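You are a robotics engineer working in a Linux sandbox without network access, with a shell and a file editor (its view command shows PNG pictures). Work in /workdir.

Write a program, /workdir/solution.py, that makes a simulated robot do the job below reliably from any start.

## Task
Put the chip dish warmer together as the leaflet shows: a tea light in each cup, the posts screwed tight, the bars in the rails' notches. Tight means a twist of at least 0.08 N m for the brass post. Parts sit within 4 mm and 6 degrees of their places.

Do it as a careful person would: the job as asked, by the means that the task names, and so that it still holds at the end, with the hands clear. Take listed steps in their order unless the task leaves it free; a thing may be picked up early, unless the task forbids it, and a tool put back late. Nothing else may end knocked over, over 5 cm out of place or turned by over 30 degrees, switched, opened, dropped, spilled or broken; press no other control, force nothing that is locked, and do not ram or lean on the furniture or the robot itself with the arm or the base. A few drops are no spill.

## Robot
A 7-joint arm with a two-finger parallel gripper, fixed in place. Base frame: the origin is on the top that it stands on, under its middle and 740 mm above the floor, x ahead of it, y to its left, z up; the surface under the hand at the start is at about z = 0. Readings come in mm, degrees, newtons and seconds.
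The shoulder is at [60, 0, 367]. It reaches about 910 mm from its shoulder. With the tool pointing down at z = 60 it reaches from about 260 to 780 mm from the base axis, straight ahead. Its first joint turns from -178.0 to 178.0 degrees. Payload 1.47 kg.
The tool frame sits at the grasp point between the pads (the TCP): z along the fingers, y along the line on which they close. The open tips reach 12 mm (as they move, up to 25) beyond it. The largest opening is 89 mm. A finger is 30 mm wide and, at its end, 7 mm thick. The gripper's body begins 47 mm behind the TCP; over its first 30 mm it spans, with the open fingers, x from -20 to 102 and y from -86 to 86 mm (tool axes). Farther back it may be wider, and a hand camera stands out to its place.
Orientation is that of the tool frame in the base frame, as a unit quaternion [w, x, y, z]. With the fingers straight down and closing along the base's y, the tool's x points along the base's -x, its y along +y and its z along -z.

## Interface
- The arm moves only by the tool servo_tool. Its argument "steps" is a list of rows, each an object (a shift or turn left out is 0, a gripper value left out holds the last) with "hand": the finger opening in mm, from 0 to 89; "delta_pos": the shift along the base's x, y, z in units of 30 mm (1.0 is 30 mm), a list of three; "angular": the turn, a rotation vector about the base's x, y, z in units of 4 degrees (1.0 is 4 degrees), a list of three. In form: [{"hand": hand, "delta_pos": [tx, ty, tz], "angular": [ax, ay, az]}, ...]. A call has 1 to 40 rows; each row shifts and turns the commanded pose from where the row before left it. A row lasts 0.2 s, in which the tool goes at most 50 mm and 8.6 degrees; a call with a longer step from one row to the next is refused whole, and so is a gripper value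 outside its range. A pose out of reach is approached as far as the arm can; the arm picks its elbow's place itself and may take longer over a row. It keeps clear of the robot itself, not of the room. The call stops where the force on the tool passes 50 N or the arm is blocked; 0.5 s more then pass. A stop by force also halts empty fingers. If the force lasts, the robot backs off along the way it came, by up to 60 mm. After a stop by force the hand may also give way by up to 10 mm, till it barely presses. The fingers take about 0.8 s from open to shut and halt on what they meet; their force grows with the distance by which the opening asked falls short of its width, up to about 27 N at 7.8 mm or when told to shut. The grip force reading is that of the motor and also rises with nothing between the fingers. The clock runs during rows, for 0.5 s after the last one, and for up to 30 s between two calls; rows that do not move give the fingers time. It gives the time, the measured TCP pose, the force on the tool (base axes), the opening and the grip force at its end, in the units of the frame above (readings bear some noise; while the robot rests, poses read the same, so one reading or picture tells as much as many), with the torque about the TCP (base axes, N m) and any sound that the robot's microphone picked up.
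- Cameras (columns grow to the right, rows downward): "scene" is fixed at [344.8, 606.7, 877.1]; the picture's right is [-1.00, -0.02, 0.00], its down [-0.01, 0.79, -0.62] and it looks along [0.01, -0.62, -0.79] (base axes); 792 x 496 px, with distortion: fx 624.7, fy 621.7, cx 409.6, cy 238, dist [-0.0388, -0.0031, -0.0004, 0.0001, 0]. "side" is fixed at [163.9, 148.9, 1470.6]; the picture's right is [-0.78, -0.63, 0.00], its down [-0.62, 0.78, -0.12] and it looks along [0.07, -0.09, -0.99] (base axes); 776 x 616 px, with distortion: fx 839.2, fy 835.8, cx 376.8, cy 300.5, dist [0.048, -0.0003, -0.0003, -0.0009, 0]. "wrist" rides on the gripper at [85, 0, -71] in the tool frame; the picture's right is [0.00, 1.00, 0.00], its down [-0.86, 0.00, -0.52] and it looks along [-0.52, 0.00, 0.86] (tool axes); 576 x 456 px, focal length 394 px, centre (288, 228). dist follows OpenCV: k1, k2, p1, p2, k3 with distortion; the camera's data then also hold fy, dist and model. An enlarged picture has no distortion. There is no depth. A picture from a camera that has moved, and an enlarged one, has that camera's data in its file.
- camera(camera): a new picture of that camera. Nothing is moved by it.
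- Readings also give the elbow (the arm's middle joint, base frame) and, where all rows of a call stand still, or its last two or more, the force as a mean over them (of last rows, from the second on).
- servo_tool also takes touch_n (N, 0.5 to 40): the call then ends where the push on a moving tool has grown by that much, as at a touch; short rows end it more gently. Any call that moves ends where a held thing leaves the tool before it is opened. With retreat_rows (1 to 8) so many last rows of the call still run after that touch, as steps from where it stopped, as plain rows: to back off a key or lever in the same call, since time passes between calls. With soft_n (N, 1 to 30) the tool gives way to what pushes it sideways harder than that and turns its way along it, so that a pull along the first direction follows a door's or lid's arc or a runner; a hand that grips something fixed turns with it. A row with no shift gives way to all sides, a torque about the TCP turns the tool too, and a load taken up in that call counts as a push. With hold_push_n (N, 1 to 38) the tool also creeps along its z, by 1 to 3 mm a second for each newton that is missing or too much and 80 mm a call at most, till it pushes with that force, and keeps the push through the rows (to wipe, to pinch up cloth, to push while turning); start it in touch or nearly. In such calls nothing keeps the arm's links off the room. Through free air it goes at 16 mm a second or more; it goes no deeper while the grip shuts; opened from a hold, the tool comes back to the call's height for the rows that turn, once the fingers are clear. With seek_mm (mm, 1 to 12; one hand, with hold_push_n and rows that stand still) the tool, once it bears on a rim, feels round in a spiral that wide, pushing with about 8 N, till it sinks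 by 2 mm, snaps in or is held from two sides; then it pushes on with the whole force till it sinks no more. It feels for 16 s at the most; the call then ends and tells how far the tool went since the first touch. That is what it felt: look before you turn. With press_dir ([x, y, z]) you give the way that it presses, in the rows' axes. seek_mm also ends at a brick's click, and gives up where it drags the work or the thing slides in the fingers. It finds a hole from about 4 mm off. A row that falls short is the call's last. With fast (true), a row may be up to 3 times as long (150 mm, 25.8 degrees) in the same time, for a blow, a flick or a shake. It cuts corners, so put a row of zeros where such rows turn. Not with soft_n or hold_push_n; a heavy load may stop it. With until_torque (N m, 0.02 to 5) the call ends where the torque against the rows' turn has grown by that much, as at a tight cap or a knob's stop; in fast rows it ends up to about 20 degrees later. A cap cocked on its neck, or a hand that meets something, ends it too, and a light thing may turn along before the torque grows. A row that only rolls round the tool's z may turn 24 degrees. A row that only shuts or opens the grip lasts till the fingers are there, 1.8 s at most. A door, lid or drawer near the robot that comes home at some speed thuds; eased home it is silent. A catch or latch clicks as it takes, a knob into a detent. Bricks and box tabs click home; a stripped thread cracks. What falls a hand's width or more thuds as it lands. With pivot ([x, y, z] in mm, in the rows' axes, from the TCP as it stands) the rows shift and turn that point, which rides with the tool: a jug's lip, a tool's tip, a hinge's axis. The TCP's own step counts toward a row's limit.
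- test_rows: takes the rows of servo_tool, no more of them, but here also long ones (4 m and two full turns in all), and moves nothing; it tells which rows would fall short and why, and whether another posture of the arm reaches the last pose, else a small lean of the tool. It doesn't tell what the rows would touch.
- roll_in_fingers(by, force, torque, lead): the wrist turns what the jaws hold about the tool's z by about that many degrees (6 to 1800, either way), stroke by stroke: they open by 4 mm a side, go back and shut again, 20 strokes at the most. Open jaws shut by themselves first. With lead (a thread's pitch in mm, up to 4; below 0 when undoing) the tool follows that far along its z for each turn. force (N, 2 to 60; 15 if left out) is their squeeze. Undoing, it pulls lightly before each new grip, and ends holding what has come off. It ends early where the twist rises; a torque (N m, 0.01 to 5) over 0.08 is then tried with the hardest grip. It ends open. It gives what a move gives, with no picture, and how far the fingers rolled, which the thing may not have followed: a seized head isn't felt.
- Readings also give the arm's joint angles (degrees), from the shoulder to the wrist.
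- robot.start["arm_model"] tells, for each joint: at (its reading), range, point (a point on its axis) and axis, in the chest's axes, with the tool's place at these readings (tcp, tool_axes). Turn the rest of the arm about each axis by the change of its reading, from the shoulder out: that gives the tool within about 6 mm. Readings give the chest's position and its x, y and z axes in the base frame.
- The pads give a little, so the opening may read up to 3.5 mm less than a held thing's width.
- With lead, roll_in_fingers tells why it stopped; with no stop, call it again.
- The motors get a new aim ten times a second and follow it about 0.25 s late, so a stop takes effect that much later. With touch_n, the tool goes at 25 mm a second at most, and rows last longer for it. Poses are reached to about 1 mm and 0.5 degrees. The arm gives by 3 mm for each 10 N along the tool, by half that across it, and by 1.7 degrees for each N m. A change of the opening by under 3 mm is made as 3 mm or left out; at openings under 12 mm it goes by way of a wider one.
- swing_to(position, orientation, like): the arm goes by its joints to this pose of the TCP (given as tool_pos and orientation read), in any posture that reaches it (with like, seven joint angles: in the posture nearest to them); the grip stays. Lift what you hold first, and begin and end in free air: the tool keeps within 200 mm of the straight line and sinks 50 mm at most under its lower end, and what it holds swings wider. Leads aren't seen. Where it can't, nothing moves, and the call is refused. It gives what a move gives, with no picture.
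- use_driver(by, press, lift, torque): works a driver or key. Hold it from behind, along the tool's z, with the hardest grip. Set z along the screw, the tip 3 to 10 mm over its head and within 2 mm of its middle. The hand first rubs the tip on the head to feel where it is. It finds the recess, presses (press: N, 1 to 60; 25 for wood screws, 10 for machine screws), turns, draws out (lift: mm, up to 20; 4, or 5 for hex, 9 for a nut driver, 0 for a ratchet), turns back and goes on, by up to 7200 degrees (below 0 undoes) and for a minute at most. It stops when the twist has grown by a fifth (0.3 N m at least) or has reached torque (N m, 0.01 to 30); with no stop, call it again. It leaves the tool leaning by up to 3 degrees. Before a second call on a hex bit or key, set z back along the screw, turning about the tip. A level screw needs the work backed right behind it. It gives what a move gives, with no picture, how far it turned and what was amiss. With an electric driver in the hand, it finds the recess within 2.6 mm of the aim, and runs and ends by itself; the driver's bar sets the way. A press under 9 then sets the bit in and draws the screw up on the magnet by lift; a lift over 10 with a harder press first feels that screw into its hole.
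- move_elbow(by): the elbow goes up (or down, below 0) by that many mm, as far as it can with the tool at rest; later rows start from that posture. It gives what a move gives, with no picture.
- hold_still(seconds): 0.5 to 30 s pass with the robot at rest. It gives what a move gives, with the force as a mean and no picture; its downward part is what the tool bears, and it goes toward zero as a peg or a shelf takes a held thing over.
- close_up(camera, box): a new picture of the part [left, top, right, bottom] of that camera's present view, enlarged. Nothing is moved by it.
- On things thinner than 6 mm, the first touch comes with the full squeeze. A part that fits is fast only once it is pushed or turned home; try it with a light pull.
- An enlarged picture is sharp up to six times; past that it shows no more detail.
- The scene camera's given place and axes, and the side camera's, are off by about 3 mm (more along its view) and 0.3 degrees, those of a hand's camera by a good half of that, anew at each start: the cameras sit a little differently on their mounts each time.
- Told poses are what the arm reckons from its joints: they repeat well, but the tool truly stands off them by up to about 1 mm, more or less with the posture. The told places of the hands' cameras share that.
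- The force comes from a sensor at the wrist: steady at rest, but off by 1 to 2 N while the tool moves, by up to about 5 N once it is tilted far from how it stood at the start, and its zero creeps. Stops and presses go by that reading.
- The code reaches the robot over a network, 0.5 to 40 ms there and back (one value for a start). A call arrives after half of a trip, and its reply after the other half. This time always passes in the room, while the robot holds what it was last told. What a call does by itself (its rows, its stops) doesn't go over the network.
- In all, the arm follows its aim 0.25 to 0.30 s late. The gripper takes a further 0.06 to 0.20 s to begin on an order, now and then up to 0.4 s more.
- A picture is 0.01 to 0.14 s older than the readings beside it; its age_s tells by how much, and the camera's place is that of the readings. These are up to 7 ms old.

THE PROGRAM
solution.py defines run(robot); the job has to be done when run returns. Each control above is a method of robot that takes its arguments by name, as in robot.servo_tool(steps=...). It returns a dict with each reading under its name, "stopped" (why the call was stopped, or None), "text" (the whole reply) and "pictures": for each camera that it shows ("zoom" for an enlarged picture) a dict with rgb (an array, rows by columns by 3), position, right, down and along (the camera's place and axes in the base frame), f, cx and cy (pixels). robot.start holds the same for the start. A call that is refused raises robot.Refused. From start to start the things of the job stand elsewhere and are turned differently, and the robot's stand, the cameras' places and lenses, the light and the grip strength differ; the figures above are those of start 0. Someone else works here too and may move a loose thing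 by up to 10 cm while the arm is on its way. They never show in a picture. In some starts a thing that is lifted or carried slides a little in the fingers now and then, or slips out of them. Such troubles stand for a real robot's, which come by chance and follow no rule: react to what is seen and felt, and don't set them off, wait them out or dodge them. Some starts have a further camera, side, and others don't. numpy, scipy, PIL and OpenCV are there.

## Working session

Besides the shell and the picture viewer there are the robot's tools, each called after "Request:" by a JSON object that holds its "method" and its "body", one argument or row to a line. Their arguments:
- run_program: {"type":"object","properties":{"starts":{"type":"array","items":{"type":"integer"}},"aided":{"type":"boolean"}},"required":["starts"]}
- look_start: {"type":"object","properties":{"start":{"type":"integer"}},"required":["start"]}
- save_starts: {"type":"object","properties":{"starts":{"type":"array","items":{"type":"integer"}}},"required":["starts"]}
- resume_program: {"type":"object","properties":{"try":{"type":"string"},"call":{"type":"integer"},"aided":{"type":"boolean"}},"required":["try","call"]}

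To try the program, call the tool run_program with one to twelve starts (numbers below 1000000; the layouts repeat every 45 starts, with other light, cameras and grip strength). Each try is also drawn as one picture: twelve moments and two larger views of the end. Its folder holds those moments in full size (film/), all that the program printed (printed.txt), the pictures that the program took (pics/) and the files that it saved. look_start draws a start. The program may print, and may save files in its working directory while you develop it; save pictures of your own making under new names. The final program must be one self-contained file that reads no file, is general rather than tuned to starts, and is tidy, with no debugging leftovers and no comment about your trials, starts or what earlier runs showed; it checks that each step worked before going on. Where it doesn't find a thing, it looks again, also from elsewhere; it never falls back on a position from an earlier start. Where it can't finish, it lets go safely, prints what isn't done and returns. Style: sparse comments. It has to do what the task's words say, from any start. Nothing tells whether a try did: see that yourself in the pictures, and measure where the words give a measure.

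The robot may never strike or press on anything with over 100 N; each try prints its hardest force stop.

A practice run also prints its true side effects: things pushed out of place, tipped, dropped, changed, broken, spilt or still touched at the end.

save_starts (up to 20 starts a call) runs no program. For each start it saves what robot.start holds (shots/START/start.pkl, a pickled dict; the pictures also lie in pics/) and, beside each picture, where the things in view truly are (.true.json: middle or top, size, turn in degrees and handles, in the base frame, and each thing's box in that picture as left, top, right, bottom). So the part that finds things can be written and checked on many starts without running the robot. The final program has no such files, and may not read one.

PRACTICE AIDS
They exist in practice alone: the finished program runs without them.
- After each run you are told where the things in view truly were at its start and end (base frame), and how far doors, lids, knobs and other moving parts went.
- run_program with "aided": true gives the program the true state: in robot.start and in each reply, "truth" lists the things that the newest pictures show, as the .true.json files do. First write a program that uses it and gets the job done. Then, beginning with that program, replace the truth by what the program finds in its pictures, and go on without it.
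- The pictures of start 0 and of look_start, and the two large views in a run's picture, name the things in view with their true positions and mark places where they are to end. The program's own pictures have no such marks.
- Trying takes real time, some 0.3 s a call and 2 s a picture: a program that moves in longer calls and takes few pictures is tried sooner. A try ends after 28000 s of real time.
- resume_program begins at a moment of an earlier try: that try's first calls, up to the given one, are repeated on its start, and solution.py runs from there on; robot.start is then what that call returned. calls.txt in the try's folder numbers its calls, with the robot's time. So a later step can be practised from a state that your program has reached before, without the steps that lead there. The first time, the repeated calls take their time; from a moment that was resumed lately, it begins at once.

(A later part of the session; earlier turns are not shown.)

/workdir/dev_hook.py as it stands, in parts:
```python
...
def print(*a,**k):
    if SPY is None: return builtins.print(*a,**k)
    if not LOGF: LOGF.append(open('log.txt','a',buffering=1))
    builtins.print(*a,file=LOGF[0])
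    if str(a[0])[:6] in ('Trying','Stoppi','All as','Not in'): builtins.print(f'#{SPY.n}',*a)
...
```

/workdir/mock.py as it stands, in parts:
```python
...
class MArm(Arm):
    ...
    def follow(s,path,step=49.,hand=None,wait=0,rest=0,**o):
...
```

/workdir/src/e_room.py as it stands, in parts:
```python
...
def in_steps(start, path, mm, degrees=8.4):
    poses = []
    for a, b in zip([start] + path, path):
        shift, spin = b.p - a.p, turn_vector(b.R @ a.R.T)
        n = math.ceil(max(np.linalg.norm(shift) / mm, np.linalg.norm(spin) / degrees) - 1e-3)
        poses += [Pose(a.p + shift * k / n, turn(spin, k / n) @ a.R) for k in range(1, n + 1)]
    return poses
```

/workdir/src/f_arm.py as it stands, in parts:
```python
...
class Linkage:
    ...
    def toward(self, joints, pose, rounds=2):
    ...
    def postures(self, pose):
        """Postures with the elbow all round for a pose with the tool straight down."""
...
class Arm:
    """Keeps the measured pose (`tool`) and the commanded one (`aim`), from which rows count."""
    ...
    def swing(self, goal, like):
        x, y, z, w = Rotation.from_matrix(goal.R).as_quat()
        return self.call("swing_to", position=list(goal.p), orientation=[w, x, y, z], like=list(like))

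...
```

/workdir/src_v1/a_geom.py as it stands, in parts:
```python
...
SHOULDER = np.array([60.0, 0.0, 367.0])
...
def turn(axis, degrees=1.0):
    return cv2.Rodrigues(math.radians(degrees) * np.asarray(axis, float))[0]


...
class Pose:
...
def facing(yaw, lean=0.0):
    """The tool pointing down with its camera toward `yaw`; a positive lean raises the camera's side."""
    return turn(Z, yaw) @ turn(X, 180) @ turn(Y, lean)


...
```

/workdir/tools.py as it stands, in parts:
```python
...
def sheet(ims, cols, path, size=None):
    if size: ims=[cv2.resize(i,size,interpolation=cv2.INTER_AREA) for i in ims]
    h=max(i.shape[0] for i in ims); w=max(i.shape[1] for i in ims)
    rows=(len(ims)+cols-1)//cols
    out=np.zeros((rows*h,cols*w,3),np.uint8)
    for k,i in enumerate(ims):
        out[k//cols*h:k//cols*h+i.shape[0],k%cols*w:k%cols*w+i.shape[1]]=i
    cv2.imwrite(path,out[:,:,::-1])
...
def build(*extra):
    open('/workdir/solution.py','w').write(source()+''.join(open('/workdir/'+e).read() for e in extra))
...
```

Request:
{"method": "run_program", "body": {
  "starts": [70,72,59,110,56,75],
  "aided": true
}}

```text
start 70: the program ran to its end; ended at 754 s after 383 calls; force stops 0; side effects: none; picture: runs/042_start70/film.png
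truly, at the start (base frame, mm): candle cup middle [661.0, -383.0, 17.0], turned 115.0 degrees; tea light middle [678.0, -232.0, 20.0], turned 154.0 degrees; candle cup middle [499.0, -273.0, 17.0], turned -4.0 degrees; tea light middle [597.0, -240.0, 20.0], turned -104.0 degrees; candle cup middle [241.0, -386.0, 17.0], turned -155.0 degrees; tea light middle [673.0, -317.0, 20.0], turned 1.0 degrees; notched rail middle [60.0, -387.0, 18.0], turned -177.0 degrees; notched rail middle [50.0, -323.0, 18.0], turned 180.0 degrees; grid bar middle [135.0, -205.0, 18.0], turned 180.0 degrees; grid bar middle [79.0, -205.0, 18.0], turned 180.0 degrees; grid bar middle [23.0, -205.0, 18.0], turned 180.0 degrees; grid bar middle [-33.0, -205.0, 18.0], turned 180.0 degrees; brass post middle [750.0, -135.0, 14.0], turned -52.0 degrees; brass post middle [485.0, -184.0, 21.0], turned 91.0 degrees; brass post middle [614.0, -91.0, 11.0], turned 51.0 degrees; brass post middle [509.0, -127.0, 21.0], turned -144.0 degrees
truly, at the end (base frame, mm): candle cup middle [319.0, -249.0, 31.0], turned 129.0 degrees; tea light middle [319.0, -248.0, 38.0], turned 125.0 degrees; candle cup middle [260.0, -249.0, 31.0], turned -22.0 degrees; tea light middle [260.0, -248.0, 38.0], turned -134.0 degrees; candle cup middle [381.0, -250.0, 31.0], turned -118.0 degrees; tea light middle [381.0, -250.0, 38.0], turned -15.0 degrees; notched rail middle [321.0, -194.0, 82.0], turned 180.0 degrees; notched rail middle [320.0, -306.0, 82.0], turned 180.0 degrees; grid bar middle [396.0, -251.0, 90.0], turned 180.0 degrees; grid bar middle [296.0, -250.0, 90.0], turned 180.0 degrees; grid bar middle [346.0, -251.0, 90.0], turned 180.0 degrees; grid bar middle [245.0, -250.0, 90.0], turned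 -180.0 degrees; brass post middle [212.0, -193.0, 57.0], turned -74.0 degrees; brass post middle [428.0, -194.0, 57.0], turned -90.0 degrees; brass post middle [211.0, -305.0, 57.0], turned 23.0 degrees; brass post middle [427.0, -306.0, 57.0], turned 134.0 degrees
#30 Trying again: the grip missed the cup.
#243 Trying again: the post is not where it was.
#383 All assembled.

start 72: the program ran to its end; ended at 89 s after 55 calls; force stops 0; side effects: none; picture: runs/042_start72/film.png
truly, at the start (base frame, mm): candle cup middle [609.0, 134.0, 16.0], turned -60.0 degrees; tea light middle [514.0, 185.0, 20.0], turned 29.0 degrees; candle cup middle [564.0, -8.0, 17.0], turned 157.0 degrees; tea light middle [501.0, 43.0, 20.0], turned 137.0 degrees; candle cup middle [347.0, -213.0, 17.0], turned 136.0 degrees; tea light middle [395.0, 22.0, 20.0], turned -41.0 degrees; notched rail middle [169.0, -358.0, 18.0], turned -137.0 degrees; notched rail middle [122.0, -334.0, 18.0], turned -135.0 degrees; grid bar middle [99.0, -191.0, 18.0], turned -135.0 degrees; grid bar middle [59.0, -231.0, 18.0], turned -135.0 degrees; grid bar middle [-78.0, -332.0, 15.0], turned -122.0 degrees; grid bar middle [-20.0, -310.0, 18.0], turned -135.0 degrees; brass post middle [485.0, 237.0, 21.0], turned 137.0 degrees; brass post middle [324.0, 266.0, 11.0], turned 100.0 degrees; brass post middle [307.0, 166.0, 15.0], turned 78.0 degrees; brass post middle [355.0, 99.0, 21.0], turned -173.0 degrees
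truly, at the end (base frame, mm): candle cup middle [609.0, 134.0, 16.0], turned -60.0 degrees; tea light middle [514.0, 185.0, 20.0], turned 29.0 degrees; candle cup middle [564.0, -8.0, 17.0], turned 157.0 degrees; tea light middle [501.0, 43.0, 20.0], turned 137.0 degrees; candle cup middle [481.0, -59.0, 17.0], turned 134.0 degrees; tea light middle [395.0, 22.0, 20.0], turned -41.0 degrees; notched rail middle [169.0, -358.0, 18.0], turned -137.0 degrees; notched rail middle [122.0, -334.0, 18.0], turned -135.0 degrees; grid bar middle [99.0, -191.0, 18.0], turned -135.0 degrees; grid bar middle [59.0, -231.0, 18.0], turned -135.0 degrees; grid bar middle [-78.0, -332.0, 15.0], turned -122.0 degrees; grid bar middle [-20.0, -310.0, 18.0], turned -135.0 degrees; brass post middle [485.0, 237.0, 21.0], turned 137.0 degrees; brass post middle [324.0, 266.0, 11.0], turned 100.0 degrees; brass post middle [307.0, 166.0, 15.0], turned 78.0 degrees; brass post middle [355.0, 99.0, 21.0], turned -173.0 degrees
#29 Trying again: out of reach, approached as far as the arm can.
#33 Trying again: out of reach, approached as far as the arm can.
#37 Trying again: out of reach, approached as far as the arm can.
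#41 Trying again: out of reach, approached as far as the arm can.
#45 Trying again: out of reach, approached as far as the arm can.
#49 Trying again: out of reach, approached as far as the arm can.
#53 Trying again: out of reach, approached as far as the arm can.
#54 Stopping: too many setbacks.
#55 Not installed: 3 x cup, 3 x tea light, 4 x post, 2 x rail, 4 x bar

start 59: the program ran to its end; ended at 776 s after 391 calls; force stops 0; side effects: none; picture: runs/042_start59/film.png
truly, at the start (base frame, mm): candle cup middle [625.0, 93.0, 17.0], turned 52.0 degrees; tea light middle [557.0, 187.0, 18.0], turned -72.0 degrees; candle cup middle [551.0, 1.0, 17.0], turned -1.0 degrees; tea light middle [453.0, 117.0, 20.0], turned 144.0 degrees; candle cup middle [405.0, -146.0, 17.0], turned -49.0 degrees; tea light middle [410.0, 28.0, 20.0], turned -135.0 degrees; notched rail middle [168.0, -380.0, 18.0], turned -135.0 degrees; notched rail middle [45.0, -423.0, 18.0], turned 53.0 degrees; grid bar middle [99.0, -191.0, 18.0], turned -135.0 degrees; grid bar middle [59.0, -231.0, 18.0], turned -135.0 degrees; grid bar middle [20.0, -270.0, 18.0], turned -135.0 degrees; grid bar middle [-20.0, -310.0, 18.0], turned -135.0 degrees; brass post middle [432.0, 243.0, 21.0], turned -32.0 degrees; brass post middle [307.0, 111.0, 21.0], turned -137.0 degrees; brass post middle [339.0, 51.0, 21.0], turned -110.0 degrees; brass post middle [364.0, 177.0, 21.0], turned -69.0 degrees
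truly, at the end (base frame, mm): candle cup middle [297.0, -111.0, 31.0], turned -21.0 degrees; tea light middle [323.0, -56.0, 38.0], turned -72.0 degrees; candle cup middle [273.0, -164.0, 31.0], turned -43.0 degrees; tea light middle [272.0, -163.0, 38.0], turned 89.0 degrees; candle cup middle [324.0, -56.0, 31.0], turned -1.0 degrees; tea light middle [297.0, -111.0, 38.0], turned -133.0 degrees; notched rail middle [247.0, -86.0, 82.0], turned -116.0 degrees; notched rail middle [348.0, -135.0, 82.0], turned 64.0 degrees; grid bar middle [330.0, -42.0, 90.0], turned -116.0 degrees; grid bar middle [265.0, -178.0, 90.0], turned -116.0 degrees; grid bar middle [287.0, -133.0, 90.0], turned -116.0 degrees; grid bar middle [308.0, -88.0, 90.0], turned -116.0 degrees; brass post middle [395.0, -37.0, 57.0], turned 5.0 degrees; brass post middle [200.0, -183.0, 57.0], turned -72.0 degrees; brass post middle [301.0, -232.0, 57.0], turned 107.0 degrees; brass post middle [294.0, 11.0, 57.0], turned 153.0 degrees
#23 Trying again: stopped in row 10: the force on the tool changed by as much as was asked; the commanded pose now lies on the row's line, as far along as the tool got.
#228 Trying again: stopped in row 4: the force on the tool changed by as much as was asked; the commanded pose now lies on the row's line, as far along as the tool got.
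#389 All assembled.

start 110: the program ran to its end; ended at 766 s after 373 calls; force stops 0; side effects: none; picture: runs/042_start110/film.png
truly, at the start (base frame, mm): candle cup middle [415.0, 570.0, 17.0], turned -97.0 degrees; tea light middle [282.0, 567.0, 20.0], turned 153.0 degrees; candle cup middle [355.0, 490.0, 17.0], turned -90.0 degrees; tea light middle [235.0, 472.0, 20.0], turned -137.0 degrees; candle cup middle [380.0, 241.0, 17.0], turned 61.0 degrees; tea light middle [270.0, 410.0, 20.0], turned -90.0 degrees; notched rail middle [387.0, -50.0, 18.0], turned -90.0 degrees; notched rail middle [323.0, -50.0, 18.0], turned -90.0 degrees; grid bar middle [205.0, 35.0, 18.0], turned -90.0 degrees; grid bar middle [205.0, -21.0, 18.0], turned -90.0 degrees; grid bar middle [205.0, -77.0, 18.0], turned -90.0 degrees; grid bar middle [205.0, -192.0, 15.0], turned 80.0 degrees; brass post middle [175.0, 643.0, 12.0], turned 18.0 degrees; brass post middle [90.0, 403.0, 11.0], turned 164.0 degrees; brass post middle [107.0, 442.0, 16.0], turned -141.0 degrees; brass post middle [152.0, 508.0, 21.0], turned -175.0 degrees
truly, at the end (base frame, mm): candle cup middle [245.0, 305.0, 31.0], turned -92.0 degrees; tea light middle [264.0, 247.0, 38.0], turned 145.0 degrees; candle cup middle [265.0, 247.0, 31.0], turned -71.0 degrees; tea light middle [286.0, 191.0, 38.0], turned -160.0 degrees; candle cup middle [286.0, 191.0, 31.0], turned 67.0 degrees; tea light middle [244.0, 305.0, 38.0], turned -115.0 degrees; notched rail middle [213.0, 229.0, 82.0], turned 110.0 degrees; notched rail middle [318.0, 268.0, 82.0], turned 110.0 degrees; grid bar middle [240.0, 319.0, 90.0], turned -70.0 degrees; grid bar middle [291.0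, 178.0, 90.0], turned -70.0 degrees; grid bar middle [257.0, 272.0, 90.0], turned -70.0 degrees; grid bar middle [274.0, 225.0, 90.0], turned 110.0 degrees; brass post middle [175.0, 330.0, 57.0], turned -31.0 degrees; brass post middle [355.0, 166.0, 57.0], turned 39.0 degrees; brass post middle [250.0, 128.0, 57.0], turned -134.0 degrees; brass post middle [280.0, 369.0, 57.0], turned 105.0 degrees
#247 Trying again: the post is not where it was.
#372 All assembled.

start 56: the program ran to its end; ended at 748 s after 367 calls; force stops 0; side effects: none; picture: runs/042_start56/film.png
truly, at the start (base frame, mm): candle cup middle [621.0, 60.0, 17.0], turned 98.0 degrees; tea light middle [553.0, 123.0, 20.0], turned 50.0 degrees; candle cup middle [510.0, 193.0, 17.0], turned -8.0 degrees; tea light middle [444.0, 112.0, 20.0], turned 28.0 degrees; candle cup middle [456.0, -70.0, 17.0], turned 30.0 degrees; tea light middle [386.0, 20.0, 20.0], turned -59.0 degrees; notched rail middle [168.0, -380.0, 18.0], turned -135.0 degrees; notched rail middle [122.0, -334.0, 18.0], turned -135.0 degrees; grid bar middle [99.0, -191.0, 18.0], turned -135.0 degrees; grid bar middle [59.0, -231.0, 18.0], turned -135.0 degrees; grid bar middle [20.0, -270.0, 18.0], turned -135.0 degrees; grid bar middle [-20.0, -310.0, 18.0], turned -135.0 degrees; brass post middle [397.0, 307.0, 11.0], turned -46.0 degrees; brass post middle [318.0, 176.0, 13.0], turned -149.0 degrees; brass post middle [327.0, 132.0, 21.0], turned -134.0 degrees; brass post middle [372.0, 195.0, 21.0], turned -94.0 degrees
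truly, at the end (base frame, mm): candle cup middle [321.0, -58.0, 31.0], turned 109.0 degrees; tea light middle [297.0, -112.0, 38.0], turned 27.0 degrees; candle cup middle [297.0, -112.0, 31.0], turned -93.0 degrees; tea light middle [272.0, -167.0, 38.0], turned -28.0 degrees; candle cup middle [272.0, -167.0, 31.0], turned 7.0 degrees; tea light middle [321.0, -59.0, 38.0], turned -81.0 degrees; notched rail middle [247.0, -91.0, 82.0], turned -114.0 degrees; notched rail middle [349.0, -136.0, 82.0], turned -114.0 degrees; grid bar middle [328.0, -45.0, 90.0], turned -114.0 degrees; grid bar middle [267.0, -182.0, 90.0], turned -114.0 degrees; grid bar middle [289.0, -138.0, 90.0], turned -114.0 degrees; grid bar middle [308.0, -91.0, 90.0], turned -114.0 degrees; brass post middle [392.0, -36.0, 57.0], turned -82.0 degrees; brass post middle [202.0, -189.0, 57.0], turned 100.0 degrees; brass post middle [290.0, 9.0, 57.0], turned 0.0 degrees; brass post middle [305.0, -234.0, 57.0], turned -68.0 degrees
#54 Trying again: the cup is not where it was.
#365 All assembled.

start 75: the program ran to its end; ended at 616 s after 322 calls; force stops 0; side effects: none; picture: runs/042_start75/film.png
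truly, at the start (base frame, mm): candle cup middle [562.0, 113.0, 17.0], turned -143.0 degrees; tea light middle [604.0, 14.0, 20.0], turned 87.0 degrees; candle cup middle [527.0, 25.0, 17.0], turned -135.0 degrees; tea light middle [646.0, 80.0, 20.0], turned 47.0 degrees; candle cup middle [436.0, -92.0, 17.0], turned -125.0 degrees; tea light middle [498.0, 180.0, 20.0], turned -144.0 degrees; notched rail middle [168.0, -380.0, 18.0], turned -135.0 degrees; notched rail middle [56.0, -395.0, 18.0], turned 42.0 degrees; grid bar middle [99.0, -191.0, 18.0], turned -135.0 degrees; grid bar middle [59.0, -231.0, 18.0], turned -135.0 degrees; grid bar middle [20.0, -270.0, 18.0], turned -135.0 degrees; grid bar middle [-20.0, -310.0, 18.0], turned -135.0 degrees; brass post middle [468.0, 301.0, 11.0], turned 72.0 degrees; brass post middle [376.0, 143.0, 21.0], turned -99.0 degrees; brass post middle [385.0, 192.0, 21.0], turned -18.0 degrees; brass post middle [292.0, 141.0, 11.0], turned 136.0 degrees
truly, at the end (base frame, mm): candle cup middle [299.0, -109.0, 31.0], turned 145.0 degrees; tea light middle [273.0, -163.0, 38.0], turned 45.0 degrees; candle cup middle [324.0, -55.0, 31.0], turned -118.0 degrees; tea light middle [299.0, -109.0, 38.0], turned 4.0 degrees; candle cup middle [273.0, -163.0, 31.0], turned -150.0 degrees; tea light middle [324.0, -55.0, 38.0], turned 175.0 degrees; notched rail middle [168.0, -380.0, 18.0], turned -135.0 degrees; notched rail middle [56.0, -395.0, 18.0], turned 42.0 degrees; grid bar middle [99.0, -191.0, 18.0], turned -135.0 degrees; grid bar middle [59.0, -230.0, 18.0], turned -135.0 degrees; grid bar middle [20.0, -270.0, 18.0], turned -135.0 degrees; grid bar middle [-20.0, -310.0, 18.0], turned -135.0 degrees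; brass post middle [396.0, -37.0, 57.0], turned 65.0 degrees; brass post middle [302.0, -231.0, 57.0], turned 125.0 degrees; brass post middle [295.0, 12.0, 57.0], turned -120.0 degrees; brass post middle [292.0, 141.0, 11.0], turned 136.0 degrees
#150 Trying again: no way to take the post.
#157 Trying again: no way to take the post.
#164 Trying again: no way to take the post.
#233 Trying again: out of reach, approached as far as the arm can.
#268 Trying again: no way to take the post.
#275 Trying again: no way to take the post.
#283 Trying again: no way to take the post.
#290 Trying again: no way to take the post.
#297 Trying again: no way to take the post.
#305 Trying again: no way to take the post.
#312 Trying again: no way to take the post.
#319 Stopping: too many setbacks.
#320 Not installed: 1 x post, 2 x rail, 4 x bar
```

```bash
cd /workdir; tail -45 runs/042_start72/log.txt | cut -c1-220 | head -30; sed -n '20,40p' runs/042_start72/calls.txt | cut -c1-200; grep -h "SWING\|MISPRED\|REFUSED\|REACH" runs/042_start{70,59,110,56,75}/log.txt | cut -c1-200
```

```text
  #17 SWING True [-123.  -42.   14.  154.   12.   62.  -10.] -> [-111.  -56.   58.  139.   45.   83.  -40.] off 5.0 2s w89
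  #19 refit cup e[-0.8 -0.3 -0. ] tilt 0/0 s0.46 f0.76 
  #21 picked cup at [ 346. -213.   17.] lean -0 twist 37 w 44.8 Fz -0.4
  #23 load cup shift [-0.4  0.   0.1] [ 0.  0. -0.] e[-0.   0.1 -0.2] tilt 1/0 w 44.8 s0.46 f0.91
  #25 above 0.1 F [-0.1  0.6  0.4] J [-127.  -53.  124.  130.   76.   44.  -58.]
-- #26 t=62 set down
  #27 REACH [-128.  -50.   98.  159.   82.   51.   -5.] [243.1, 148.9, 548.1] out of reach, approached as far as the arm can: row 13 (row 13: the arm would meet the robot's body; short by 10.0 mm and 4.0 degrees)
  #28 REACH [-128.  -50.   98.  159.   82.   51.   -5.] [243.1, 148.9, 548.1] out of reach, approached as far as the arm can: row 1 (row 1: the arm would meet the robot's body; short by 45.0 mm and 0.0 degrees)
  #29 REACH [-128.  -50.   98.  159.   82.   51.   -5.] [243.1, 148.9, 548.1] out of reach, approached as far as the arm can: row 1 (row 1: the arm would meet the robot's body; short by 14.0 mm and 6.0 degrees)
Trying again: out of reach, approached as far as the arm can.
  #30 REACH [-128.  -50.   98.  159.   82.   51.   -5.] [243.1, 148.9, 548.1] out of reach, approached as far as the arm can: row 1 (row 1: the arm would meet the robot's body; short by 15.0 mm and 0.0 degrees)
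  #31 REACH [-128.  -50.   98.  159.   82.   51.   -5.] [243.1, 148.9, 548.1] out of reach, approached as far as the arm can: row 1 (row 1: the arm would meet the robot's body; short by 14.0 mm and 6.0 degrees)
  #32 REACH [-128.  -50.   98.  159.   82.   51.   -5.] [243.1, 148.9, 548.1] out of reach, approached as far as the arm can: row 1 (row 1: the arm would meet the robot's body; short by 45.0 mm and 0.0 degrees)
  #33 REACH [-128.  -50.   98.  159.   82.   51.   -5.] [243.1, 148.9, 548.1] out of reach, approached as far as the arm can: row 1 (row 1: the arm would meet the robot's body; short by 14.0 mm and 6.0 degrees)
Trying again: out of reach, approached as far as the arm can.
  #34 REACH [-128.  -50.   98.  159.   82.   51.   -5.] [243.1, 148.9, 548.1] out of reach, approached as far as the arm can: row 1 (row 1: the arm would meet the robot's body; short by 15.0 mm and 0.0 degrees)
  #35 REACH [-128.  -50.   98.  159.   82.   51.   -5.] [243.1, 148.9, 548.1] out of reach, approached as far as the arm can: row 1 (row 1: the arm would meet the robot's body; short by 14.0 mm and 6.0 degrees)
  #36 REACH [-128.  -50.   98.  159.   82.   51.   -5.] [243.1, 148.9, 548.1] out of reach, approached as far as the arm can: row 1 (row 1: the arm would meet the robot's body; short by 45.0 mm and 0.0 degrees)
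  #37 REACH [-128.  -50.   98.  159.   82.   51.   -5.] [243.1, 148.9, 548.1] out of reach, approached as far as the arm can: row 1 (row 1: the arm would meet the robot's body; short by 14.0 mm and 6.0 degrees)
Trying again: out of reach, approached as far as the arm can.
  #38 REACH [-128.  -50.   98.  159.   82.   51.   -5.] [243.1, 148.9, 548.1] out of reach, approached as far as the arm can: row 1 (row 1: the arm would meet the robot's body; short by 15.0 mm and 0.0 degrees)
  #39 REACH [-128.  -50.   98.  159.   82.   51.   -5.] [243.1, 148.9, 548.1] out of reach, approached as far as the arm can: row 1 (row 1: the arm would meet the robot's body; short by 14.0 mm and 6.0 degrees)
  #40 REACH [-128.  -50.   98.  159.   82.   51.   -5.] [243.1, 148.9, 548.1] out of reach, approached as far as the arm can: row 1 (row 1: the arm would meet the robot's body; short by 45.0 mm and 0.0 degrees)
  #41 REACH [-128.  -50.   98.  159.   82.   51.   -5.] [243.1, 148.9, 548.1] out of reach, approached as far as the arm can: row 1 (row 1: the arm would meet the robot's body; short by 14.0 mm and 6.0 degrees)
Trying again: out of reach, approached as far as the arm can.
  #42 REACH [-128.  -50.   98.  159.   82.   51.   -5.] [243.1, 148.9, 548.1] out of reach, approached as far as the arm can: row 1 (row 1: the arm would meet the robot's body; short by 15.0 mm and 0.0 degrees)
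  #43 REACH [-128.  -50.   98.  159.   82.   51.   -5.] [243.1, 148.9, 548.1] out of reach, approached as far as the arm can: row 1 (row 1: the arm would meet the robot's body; short by 14.0 mm and 6.0 degrees)
  #44 REACH [-128.  -50.   98.  159.   82.   51.   -5.] [243.1, 148.9, 548.1] out of reach, approached as far as the arm can: row 1 (row 1: the arm would meet the robot's body; short by 45.0 mm and 0.0 degrees)
  #45 REACH [-128.  -50.   98.  159.   82.   51.   -5.] [243.1, 148.9, 548.1] out of reach, approached as far as the arm can: row 1 (row 1: the arm would meet the robot's body; short by 14.0 mm and 6.0 degrees)
Trying again: out of reach, approached as far as the arm can.
20 52.0 s servo_tool
21 53.7 s servo_tool
22 56.2 s servo_tool
23 56.2 s camera
24 57.7 s servo_tool
25 59.4 s servo_tool
26 61.6 s servo_tool
27 64.9 s servo_tool
28 65.8 s servo_tool
29 66.6 s servo_tool
30 67.3 s servo_tool
31 68.4 s servo_tool
32 69.3 s servo_tool
33 70.1 s servo_tool
34 70.9 s servo_tool
35 72.0 s servo_tool
36 72.8 s servo_tool
37 73.7 s servo_tool
38 74.4 s servo_tool
39 75.5 s servo_tool
40 76.3 s servo_tool
  #13 SWING True [-93. -44.  -3. 155.  -2.  69.   2.] -> [-107.  -57.   58.  139.   45.   83.  -41.] off 5.0 2s w89
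  #26 SWING True [-120.  -57.   54.  142.   43.   82.  -44.] -> [ -5. -42. -51. 140. -33.  72.  29.] off 2.0 3s w61
  #34 SWING True [ 11. -24. -69. 126. -25.  65.  15.] -> [ 21. -72. -59. 137. -55.  96.  49.] off 2.0 2s w55
  #40 SWING True [ 30. -77. -55. 151. -69.  81.  51.] -> [ 29. -43. -52. 140. -34.  73.  30.] off 1.0 2s w89
  #55 SWING True [ -25.  -18.  -36.  136. -162.  -38.  123.] -> [ 40. -69. -59. 137. -53.  93.  48.] off 1.0 4s w61
  #69 SWING True [ 57. -67. -67. 125. -58.  94.  38.] -> [ 47. -53. -57. 139. -43.  80.  38.] off 1.0 1s w61
  #123 MISPREDICT [ 118.  -46. -137.  148. -164.   70.  148.] -> [ 119.   22. -134.  144. -151.    7.  171.] foreseen [ 111.   25. -123.  142. -162.    6.  188.]
  #124 SWING True [ 119.   22. -134.  144. -151.    7.  171.] -> [ 58. -57. -58. 139. -46.  84.  41.] off 4.0 4s w37
  #155 SWING True [ 54. -51. -66. 138. -61.  60.  44.] -> [  84.   52. -123.  139.   42.   80.  -37.] off 0.0 4s w89
  #166 SWING True [  1.  36. -59.  90.  50. 109.  27.] -> [  80.   61. -121.  138.   48.   86.  -44.] off 0.0 2s w37
  #200 SWING True [  85.   50. -107.  131.   63.   60.  -43.] -> [ 29. -31. -35. 142. -19.  65.  16.] off 2.0 3s w89
  #211 SWING True [ 48.  13. -27. 138. 103. -55. -36.] -> [  83.   60. -121.  138.   48.   86.  -43.] off 1.0 4s w37
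  #252 SWING True [  82.   48. -108.  135.   66.   52.  -45.] -> [ -8. -25.  -9. 143.  -5.  62.   4.] off 0.0 4s w89
  #265 SWING True [ -76.   34.   82.  105.  132.  -57. -140.] -> [-126.   53.  123.  139.  -42.   80.   38.] off 1.0 6s w89
  #276 SWING True [-103.   41.  119.  152.  -97.   89.  125.] -> [ 56. -57. -58. 138. -46.  84.  41.] off 4.0 4s w37
  #341 SWING True [ 27. -47. -64. 132. -33.  80.  72.] -> [  10.   51. -124.  139.   41.   79.  -37.] off 1.0 3s w24
  #3 SWING True [-94. -51.  67. 126.  46.  83. 135.] -> [-77.  52. 123. 139. -42.  80.  38.] off 0.0 3s w89
  #11 SWING True [-144.   72.  134.  155.  -50.   83.   44.] -> [-116.  -29.   31.  142.   16.   64.  -14.] off 4.0 3s w89
  #17 SWING True [-126.  -49.   19.  159.   18.   60.  -16.] -> [-109.  -40.   49.  141.   31.   71.  -27.] off 4.0 2s w89
  #18 MISPREDICT [-109.  -40.   49.  141.   31.   71.  -27.] -> [-79.  -2.  30. 170.   7.  12.  52.] foreseen [-130.  -30.   96.  164.   69.   32.   10.]
  #20 SWING True [-78. -46.  23. 154.  18.  71.  40.] -> [-109.  -40.   49.  141.   31.   71.  -28.] off 4.0 2s w28
  #21 MISPREDICT [-109.  -40.   49.  141.   31.   71.  -28.] -> [-80.  -2.  30. 170.   5.  11.  54.] foreseen [-130.  -29.   96.  164.   69.   32.   10.]
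  #26 SWING True [-79. -46.  24. 154.  18.  71.  40.] -> [-11. -31. -36. 142. -19.  65.  17.] off 2.0 2s w28
  #32 SWING True [  1. -51. -22. 157. -19.  67.  18.] -> [ 24. -58. -58. 139. -46.  84.  41.] off 3.0 2s w89
  #85 SWING True [ 31. -66. -40. 158. -34.  74. -18.] -> [ 92. -57. -58. 139. -46.  83.  41.] off 5.0 2s w61
  #138 SWING True [ 164.  -43. -114.   84.  -34.  118.    8.] -> [ 95. -57. -58. 139. -45.  83.  41.] off 5.0 2s w37
  #169 SWING True [ 86. -65. -47. 157. -56.  66.  43.] -> [-73.  60. 121. 138. -48.  86.  43.] off 1.0 4s w89
  #186 MISPREDICT [-47.  54.  70. 138. -76.  51.  50.] -> [-26. -16.  40. 175.  31.  19. -22.] foreseen [-115.   45.   96.  170.  -75.   47.   46.]
  #187 REFUSED swing_to it found no way there; nothing moved
  #187 SWING False [-25. -55.  23. 157.  19.  76. -21.] -> [-25. -55.  23. 157.  19.  76. -21.] off 116.0 0s w22
  #187 REFUSED swing_to it found no way there; nothing moved
  #187 SWING False [-25. -55.  23. 157.  19.  76. -21.] -> [-25. -55.  23. 157.  19.  76. -21.] off 107.0 0s w22
  #188 SWING True [-25. -55.  23. 157.  19.  76. -21.] -> [ 83. -64. -59. 138. -50.  89.  45.] off 3.0 3s w22
  #215 SWING True [ 93. -75. -48. 152. -50.  91.  48.] -> [107. -57. -58. 139. -46.  83.  41.] off 5.0 1s w89
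  #218 SWING True [117. -35. -38. 153. -54. 105. 148.] -> [106. -57. -58. 139. -46.  83.  41.] off 5.0 3s w44
  #224 SWING True [117. -43. -43. 155. -61. 110. 147.] -> [ 95. -57. -58. 139. -45.  83.  41.] off 5.0 3s w21
  #283 SWING True [ 84. -43. -68. 136. -56.  53.  39.] -> [ 95. -57. -58. 139. -46.  83.  41.] off 4.0 1s w88
  #326 SWING True [ 48. -61. -55. 142. -46.  86. 133.] -> [ -1. -58. -58. 138. -46.  84.  41.] off 3.0 2s w37
  #341 SWING True [  1. -71. -49. 157. -16.  82.  96.] -> [-19. -62. -59. 138. -49.  88.  44.] off 1.0 2s w37
  #363 SWING True [ 38. -62. -43. 152. -38.  84.  44.] -> [  13.   59. -122.  138.   48.   85.  -43.] off 2.0 4s w24
  #13 SWING True [  6. -52. -27. 154. -20.  81.  22.] -> [ 99. -57. -58. 139. -46.  83.  41.] off 5.0 3s w89
  #25 SWING True [111. -62. -48. 151. -48.  76.  41.] -> [ 95. -30. -34. 142. -18.  65.  16.] off 4.0 1s w88
  #36 SWING True [105. -11. -44. 127.  -8.  62. -37.] -> [108. -40. -49. 141. -31.  71.  28.] off 4.0 2s w28
  #40 SWING True [ 98. -51. -43. 153. -42.  59.  33.] -> [112. -57. -58. 139. -45.  83.  40.] off 5.0 1s w88
  #53 SWING True [105. -58. -50. 146. -41.  83.  44.] -> [-50.  52. 123. 139. -42.  79.  37.] off 0.0 4s w61
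  #118 SWING True [-22.  36. 108. 133. -51.  49.  36.] -> [-38.  44. 128. 140. -35.  73.  31.] off 1.0 1s w88
  #121 SWING True [ -32.   39.   96.  141. -124.    4.   78.] -> [-39.  44. 128. 140. -35.  74.  31.] off 1.0 2s w44
  #128 SWING True [ -30.   46.   97.  144. -120.   11.   70.] -> [-36.  52. 124. 140. -42.  79.  37.] off 1.0 2s w22
  #167 SWING True [-18.  43. 107. 132. -58.  54.  40.] -> [-47.  38. 133. 141. -29.  69.  25.] off 2.0 1s w89
  #178 SWING True [ 55.  33.  33.  79. -18. 109.  -2.] -> [-28.  61. 121. 138. -49.  87.  44.] off 0.0 3s w37
  #256 SWING True [-21.  60. 119. 144. -64.  66.  46.] -> [108. -26. -15. 142.  -8.  63.   7.] off 4.0 4s w89
  #267 SWING True [ 30.  42.  49.  78.  -3. 109.  40.] -> [-26.  60. 122. 139. -48.  85.  43.] off 1.0 2s w37
  #275 MISPREDICT [  1.  61.  72. 134. -78.  58.  52.] -> [  6. -16.  38. 176.  30.  20. -20.] foreseen [-83.  58.  93. 170. -81.  59.  49.]
  #276 REFUSED swing_to it found no way there; nothing moved
  #276 SWING False [  8. -55.  21. 158.  17.  76. -20.] -> [  8. -55.  21. 158.  17.  76. -20.] off 116.0 0s w22
  #277 SWING True [  8. -55.  21. 158.  17.  76. -20.] -> [109. -56. -58. 139. -45.  83.  40.] off 5.0 3s w22
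  #359 SWING True [112. -43. -65. 130. -26.  90.  44.] -> [ 94. -65. -59. 138. -51.  90.  46.] off 5.0 1s w24
  #9 SWING True [-154.   52.  140.  151.  -34.   71.   31.] -> [-140.  -40.   49.  141.   31.   71.  -27.] off 5.0 4s w89
  #14 MISPREDICT [-148.  -43.   44.  161.   38.   53.  -29.] -> [-81.  -2.  31. 170.   6.  12.  52.] foreseen [-130.  -33.   96.  164.   71.   34.    8.]
  #16 SWING True [-78. -46.  22. 154.  17.  71.  40.] -> [-110.  -40.   49.  141.   31.   71.  -28.] off 4.0 2s w28
  #17 MISPREDICT [-110.  -40.   49.  141.   31.   71.  -28.] -> [-80.  -2.  30. 170.   6.  12.  52.] foreseen [-131.  -30.   96.  164.   69.   32.    9.]
  #27 SWING True [-73. -28.  26. 143.  13.  62.  53.] -> [ -5. -26. -18. 142.  -9.  63.   7.] off 1.0 2s w28
  #31 SWING True [-10. -49. -13. 158. -11.  65.  10.] -> [ 57. -45. -53. 140. -36.  74.  32.] off 2.0 2s w89
  #42 SWING True [ 25. -61. -41. 155. -42.  72.  35.] -> [ 70. -63. -59. 138. -50.  88.  45.] off 2.0 2s w89
  #124 SWING True [121. -57. -65. 139. -65.  65.  46.] -> [113. -53. -57. 140. -43.  80.  38.] off 1.0 1s w88
  #164 SWING True [ 81. -64. -43. 155. -44.  75.  39.] -> [100. -48. -55. 140. -39.  76.  34.] off 4.0 1s w88
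  #176 SWING True [ -2.  24.  26.  90.  -5. 103.  10.] -> [-82.  60. 121. 138. -48.  86.  43.] off 1.0 3s w37
  #182 MISPREDICT [-59.  60.  73. 139. -80.  58.  58.] -> [-26. -16.  39. 176.  30.  20. -23.] foreseen [-115.   55.   94.  170.  -79.   56.   47.]
  #183 REFUSED swing_to it found no way there; nothing moved
  #183 SWING False [-24. -55.  21. 158.  18.  76. -22.] -> [-24. -55.  21. 158.  18.  76. -22.] off 116.0 0s w22
  #183 REFUSED swing_to it found no way there; nothing moved
  #183 SWING False [-24. -55.  21. 158.  18.  76. -22.] -> [-24. -55.  21. 158.  18.  76. -22.] off 107.0 0s w22
  #184 SWING True [-24. -55.  21. 158.  18.  76. -22.] -> [ 83. -64. -59. 138. -50.  89.  45.] off 3.0 3s w22
  #212 SWING True [103. -77. -54. 153. -67.  80.  50.] -> [-74.  52. 123. 139. -42.  79.  37.] off 0.0 5s w89
  #223 SWING True [-19.  48.  66.  79. -22. 114.  35.] -> [-74.  60. 121. 138. -48.  86.  43.] off 1.0 2s w37
  #259 SWING True [-58.  50. 131. 159. -86.  98. 126.] -> [103. -56. -58. 139. -46.  83.  41.] off 5.0 5s w37
  #13 SWING True [-94. -40. -11. 154.  -8.  61.   7.] -> [-109.  -40.   49.  141.   31.   71.  -27.] off 4.0 2s w89
  #14 MISPREDICT [-109.  -40.   49.  141.   31.   71.  -27.] -> [-80.  -2.  30. 170.   3.  12.  55.] foreseen [-131.  -29.   96.  164.   69.   31.   10.]
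  #16 SWING True [-79. -46.  23. 154.  17.  71.  40.] -> [-110.  -40.   50.  141.   31.   71.  -27.] off 4.0 2s w27
  #17 MISPREDICT [-110.  -40.   50.  141.   31.   71.  -27.] -> [-80.  -2.  30. 170.   5.  11.  53.] foreseen [-131.  -29.   96.  164.   69.   32.   10.]
  #25 SWING True [-74. -28.  27. 143.  14.  63.  52.] -> [-14. -25.  -9. 143.  -5.  62.   4.] off 0.0 2s w28
  #29 SWING True [-16. -47.  -7. 158.  -6.  64.   5.] -> [-81. -48.  55. 140.  39.  76. -34.] off 4.0 2s w89
  #34 MISPREDICT [-128.  -44.  122.  139.   72.   38.  -48.] -> [-155.   -7.  127.  167.   32.   10.  -19.] foreseen [-124.  -33.  105.  162.   76.   33.  -49.]
  #35 MISPREDICT [-155.   -7.  127.  167.   32.   10.  -19.] -> [-158.   62.  135.  150.  -39.   84.   42.] foreseen [-174.   51.  144.  152.  -28.   75.   30.]
  #35 REFUSED swing_to it found no way there; nothing moved
  #35 SWING False [-158.   62.  135.  150.  -39.   84.   42.] -> [-158.   62.  135.  150.  -39.   84.   42.] off 114.0 0s w46
  #36 SWING True [-158.   62.  135.  150.  -39.   84.   42.] -> [-147.   52.  124.  139.  -42.   79.   37.] off 0.0 1s w46
  #173 SWING True [-81.  69. 126. 151. -64.  73.  47.] -> [-20. -37.  46. 141.  27.  69. -24.] off 1.0 4s w88
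  #184 SWING True [ -28.    8.   14.  138. -112.  -59.   41.] -> [-73.  60. 121. 138. -48.  86.  43.] off 1.0 4s w37
  #189 MISPREDICT [-44.  63.  72. 131. -79.  60.  49.] -> [-25. -15.  38. 175.  29.  20. -21.] foreseen [-113.   54.   94.  169.  -78.   55.   48.]
  #190 REFUSED swing_to it found no way there; nothing moved
  #190 SWING False [-25. -54.  22. 157.  18.  76. -21.] -> [-25. -54.  22. 157.  18.  76. -21.] off 115.0 0s w22
  #191 SWING True [-25. -54.  22. 157.  18.  76. -21.] -> [ 83. -64. -59. 138. -50.  89.  45.] off 3.0 3s w22
  #220 SWING True [ 91. -78. -51. 156. -65.  80.  50.] -> [ 71. -34. -42. 141. -24.  68.  22.] off 4.0 2s w89
  #227 MISPREDICT [ 73.  54.  -2. 143.  75. -56.  19.] -> [122.  71. -37. 149.  58. -17.  60.] foreseen [ 73.  58.  -2. 140.  74. -57.  22.]
  #230 REACH [140.  70. -44. 155.  57.  -4.  66.] [-138.9, 212.0, 429.9] out of reach, approached as far as the arm can: row 1 (row 1: the arm would meet the robot's body; short by 32.0 mm and 0.0 deg
  #231 REACH [140.  70. -44. 155.  57.  -3.  66.] [-138.9, 212.0, 429.9] out of reach, approached as far as the arm can: row 1 (row 1: the arm would meet the robot's body; short by 25.0 mm and 0.0 deg
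  #232 REACH [140.  70. -44. 155.  57.  -3.  66.] [-138.9, 212.0, 429.9] out of reach, approached as far as the arm can: row 1 (row 1: the arm would meet the robot's body; short by 48.0 mm and 0.0 deg
  #233 REACH [140.  70. -44. 155.  57.  -3.  66.] [-138.9, 212.0, 429.9] out of reach, approached as far as the arm can: row 1 (row 1: the arm would meet the robot's body; short by 25.0 mm and 0.0 deg
  #234 REACH [140.  70. -44. 155.  57.  -3.  66.] [-138.9, 212.0, 429.9] out of reach, approached as far as the arm can: row 1 (row 1: the arm would meet the robot's body; short by 15.0 mm and 0.0 deg
  #235 REACH [140.  70. -44. 155.  57.  -3.  66.] [-138.9, 212.0, 429.9] out of reach, approached as far as the arm can: row 1 (row 1: the arm would meet the robot's body; short by 48.0 mm and 0.0 deg
  #238 SWING True [ 63. -17. -32. 133. -10.  62.  37.] -> [104. -57. -58. 139. -45.  83.  40.] off 5.0 2s w44
  #317 SWING True [107. -79. -52. 149. -60.  92.  51.] -> [ 51. -58. -58. 139. -46.  84.  41.] off 4.0 2s w89
```

```bash
cd /workdir && ls runs/042_start72/film runs/042_start75/film; python3 - <<'E'
from tools import *
import glob
fs=sorted(glob.glob('runs/042_start72/film/*'))
sheet([cv2.imread(f)[:,:,::-1] for f in fs[-3:]],2,'v/a.png')
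E
```

```text
runs/042_start72/film:
00_0s.png
01_0s.png
02_6s.png
03_17s.png
04_46s.png
05_52s.png
06_58s.png
07_65s.png
08_70s.png
09_81s.png
10_86s.png
11_89s.png

runs/042_start75/film:
00_0s.png
01_44s.png
02_72s.png
03_97s.png
04_125s.png
05_158s.png
06_211s.png
07_265s.png
08_328s.png
09_413s.png
10_510s.png
11_616s.png
```

View /workdir/v/a.png

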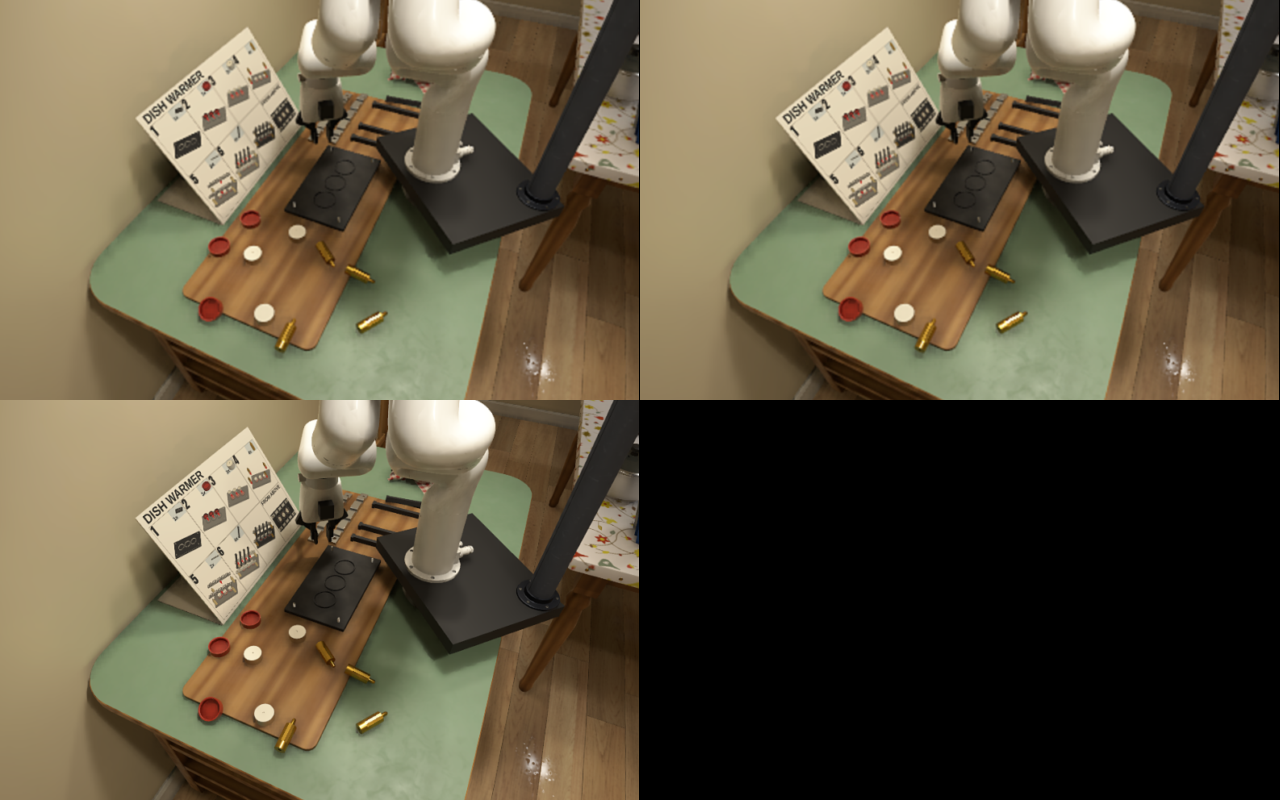

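```bash
cd /workdir && cat > dev_g.py <<'E'
def run(robot):
    import pickle
    np.set_printoptions(suppress=True,linewidth=200)
    arm=Arm(robot); L=arm.linkage; data=[]
    way=-25
    hub=Pose(SHOULDER+turn(Z,way)@(340,0,-50),facing(way))
    Q=L.postures(hub)
    for k in (1,3,4,6,15,17,19, 21+1,21+3,21+15,21+17,21+19):
      for z,tw in ((130,0),(190,60)):
        if not arm.swing(hub,Q[k]):
            arm.swing(hub,Q[10])
            if not arm.swing(hub,Q[k]): print(k,'refused'); break
        start=Pose(SHOULDER+turn(Z,way)@(380,0,z-367),facing(way+tw))
        arm.follow([start],rest=1); line=f'{k} z{z}'; back=[]
        for r in range(350,199,-25):
            goal=Pose(SHOULDER+turn(Z,way)@(r,0,z-367),facing(way+tw)); q=arm.joints[None]; j=arm.joints
            for p in in_steps(arm.aim,[goal],10,6): q=L.toward(q,p)
            back.append(arm.aim); st=arm.follow([goal],rest=1); dev=np.abs(q[0]-arm.joints).max()
            data.append((k,z,r,j,q[0],arm.joints,st))
            if dev>5 or st:
                line+=f' r{r} dev {dev:.0f} {j.round()} foreseen {q[0].round()} got {arm.joints.round()} '+str([l for l in arm.reply['text'].split('\n') if 'out of reach' in l])[50:150]
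                break
        else: line+=f' fine {arm.joints.round()}'
        print(line,'back',arm.follow(back[::-1]+[hub]))
    pickle.dump(data,open('probe.pkl','wb'))
E
python3 -c "
from tools import *
build('dev_g.py')"
```

```text
(no output)
```

Request:
{"method": "run_program", "body": {
  "starts": [72],
  "aided": true
}}

```text
start 72: the program ran to its end; ended at 302 s after 217 calls; force stops 0; side effects: none; picture: runs/043_start72/film.png
truly, at the start (base frame, mm): candle cup middle [609.0, 134.0, 16.0], turned -60.0 degrees; tea light middle [514.0, 185.0, 20.0], turned 29.0 degrees; candle cup middle [564.0, -8.0, 17.0], turned 157.0 degrees; tea light middle [501.0, 43.0, 20.0], turned 137.0 degrees; candle cup middle [347.0, -213.0, 17.0], turned 136.0 degrees; tea light middle [395.0, 22.0, 20.0], turned -41.0 degrees; notched rail middle [169.0, -358.0, 18.0], turned -137.0 degrees; notched rail middle [122.0, -334.0, 18.0], turned -135.0 degrees; grid bar middle [99.0, -191.0, 18.0], turned -135.0 degrees; grid bar middle [59.0, -231.0, 18.0], turned -135.0 degrees; grid bar middle [-78.0, -332.0, 15.0], turned -122.0 degrees; grid bar middle [-20.0, -310.0, 18.0], turned -135.0 degrees; brass post middle [485.0, 237.0, 21.0], turned 137.0 degrees; brass post middle [324.0, 266.0, 11.0], turned 100.0 degrees; brass post middle [307.0, 166.0, 15.0], turned 78.0 degrees; brass post middle [355.0, 99.0, 21.0], turned -173.0 degrees
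truly, at the end (base frame, mm): candle cup middle [609.0, 134.0, 16.0], turned -60.0 degrees; tea light middle [514.0, 185.0, 20.0], turned 29.0 degrees; candle cup middle [564.0, -8.0, 17.0], turned 157.0 degrees; tea light middle [501.0, 43.0, 20.0], turned 137.0 degrees; candle cup middle [347.0, -213.0, 17.0], turned 136.0 degrees; tea light middle [395.0, 22.0, 20.0], turned -41.0 degrees; notched rail middle [169.0, -358.0, 18.0], turned -137.0 degrees; notched rail middle [122.0, -334.0, 18.0], turned -135.0 degrees; grid bar middle [99.0, -191.0, 18.0], turned -135.0 degrees; grid bar middle [59.0, -231.0, 18.0], turned -135.0 degrees; grid bar middle [-78.0, -332.0, 15.0], turned -122.0 degrees; grid bar middle [-20.0, -310.0, 18.0], turned -135.0 degrees; brass post middle [485.0, 237.0, 21.0], turned 137.0 degrees; brass post middle [324.0, 266.0, 11.0], turned 100.0 degrees; brass post middle [307.0, 166.0, 15.0], turned 78.0 degrees; brass post middle [355.0, 99.0, 21.0], turned -173.0 degrees
. -20.]  back None
6 z190 fine [-44. -53.  28. 178.  27.  54. -79.] back None
15 z130 r325 dev 6 [ 47.   7. -69. 153.  15.  25. -11.] foreseen [ 49.  -6. -77. 158. -16.  24.  11.] got [ 45.  -4. -72. 158. -11.  24.   8.]  back None
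15 z190 fine [  9. -62. -46. 177. -45.  64. -28.] back None
17 z130 fine [ 21. -53. -72. 177. -70.  54.  42.] back None
17 z190 fine [ 23. -78. -61. 175. -60.  80. -17.] back None
19 z130 fine [ 27. -71. -80. 176. -79.  72.  48.] back None
19 z190 fine [ 30. -90. -66. 173. -66.  92. -11.] back None
22 z130 r200 dev 3 [ 95.  72. -97. 171.  80.  73. -51.] foreseen [103.  73. -99. 176.  80.  74. -48.] got [100.  73. -98. 174.  80.  74. -49.] row 1 (row 1: the arm would meet the robot's body; short by 8.0 mm and 0.0 degrees)"] back None
22 z190 fine [ 108.   75. -121.  174.   58.   78. -102.] back None
24 z130 r200 dev 6 [ 101.   48. -105.  172.   69.   51.  -45.] foreseen [ 110.   53. -109.  177.   69.   54.  -42.] got [ 104.   50. -106.  174.   69.   52.  -44.] row 1 (row 1: the arm would meet the robot's body; short by 16.0 mm and 0.0 degrees)"] back None
24 z190 r200 dev 18 [ 112.   55. -128.  172.   49.   60.  -95.] foreseen [ 118.   63. -131.  176.   48.   66.  -94.] got [ 105.   81. -118.  174.   62.   84. -105.]  back None
36 z130 r250 dev 20 [-150.   20.  115.  166.  -41.   28.   28.] foreseen [-157.   25.  119.  170.  -46.   31.   31.] got [-144.   42.  102.  168.  -66.   46.   45.]  back None
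36 z190 r225 dev 33 [-154.   51.  121.  167.  -51.   59.  -22.] foreseen [-160.   58.  125.  171.  -51.   63.  -23.] got [-141.   91.  110.  168.  -70.   95.   -8.]  back None
38 z130 r225 dev 7 [-143.   46.  100.  167.  -68.   49.   46.] foreseen [-151.   49.  105.  172.  -69.   51.   45.] got [-143.   46.  101.  168.  -68.   49.   46.] row 1 (row 1: the arm would meet the robot's body; short by 23.0 mm and 0.0 degrees)"] back None
38 z190 r225 dev 16 [-144.   68.  112.  165.  -63.   74.  -13.] foreseen [-150.   72.  116.  170.  -61.   77.  -15.] got [-142.   88.  111.  168.  -69.   92.   -8.]  back None
40 z130 r225 dev 4 [-138.   72.   95.  166.  -81.   74.   52.] foreseen [-145.   73.   96.  171.  -81.   75.   51.] got [-141.   73.   95.  168.  -81.   74.   51.] row 1 (row 1: the arm would meet the robot's body; short by 16.0 mm and 0.0 degrees)"] back None
40 z190 r225 dev 5 [-137.   87.  108.  164.  -72.   92.   -7.] foreseen [-142.   89.  111.  168.  -69.   93.   -8.] got [-141.   94.  110.  168.  -72.   98.   -7.]  back None
```

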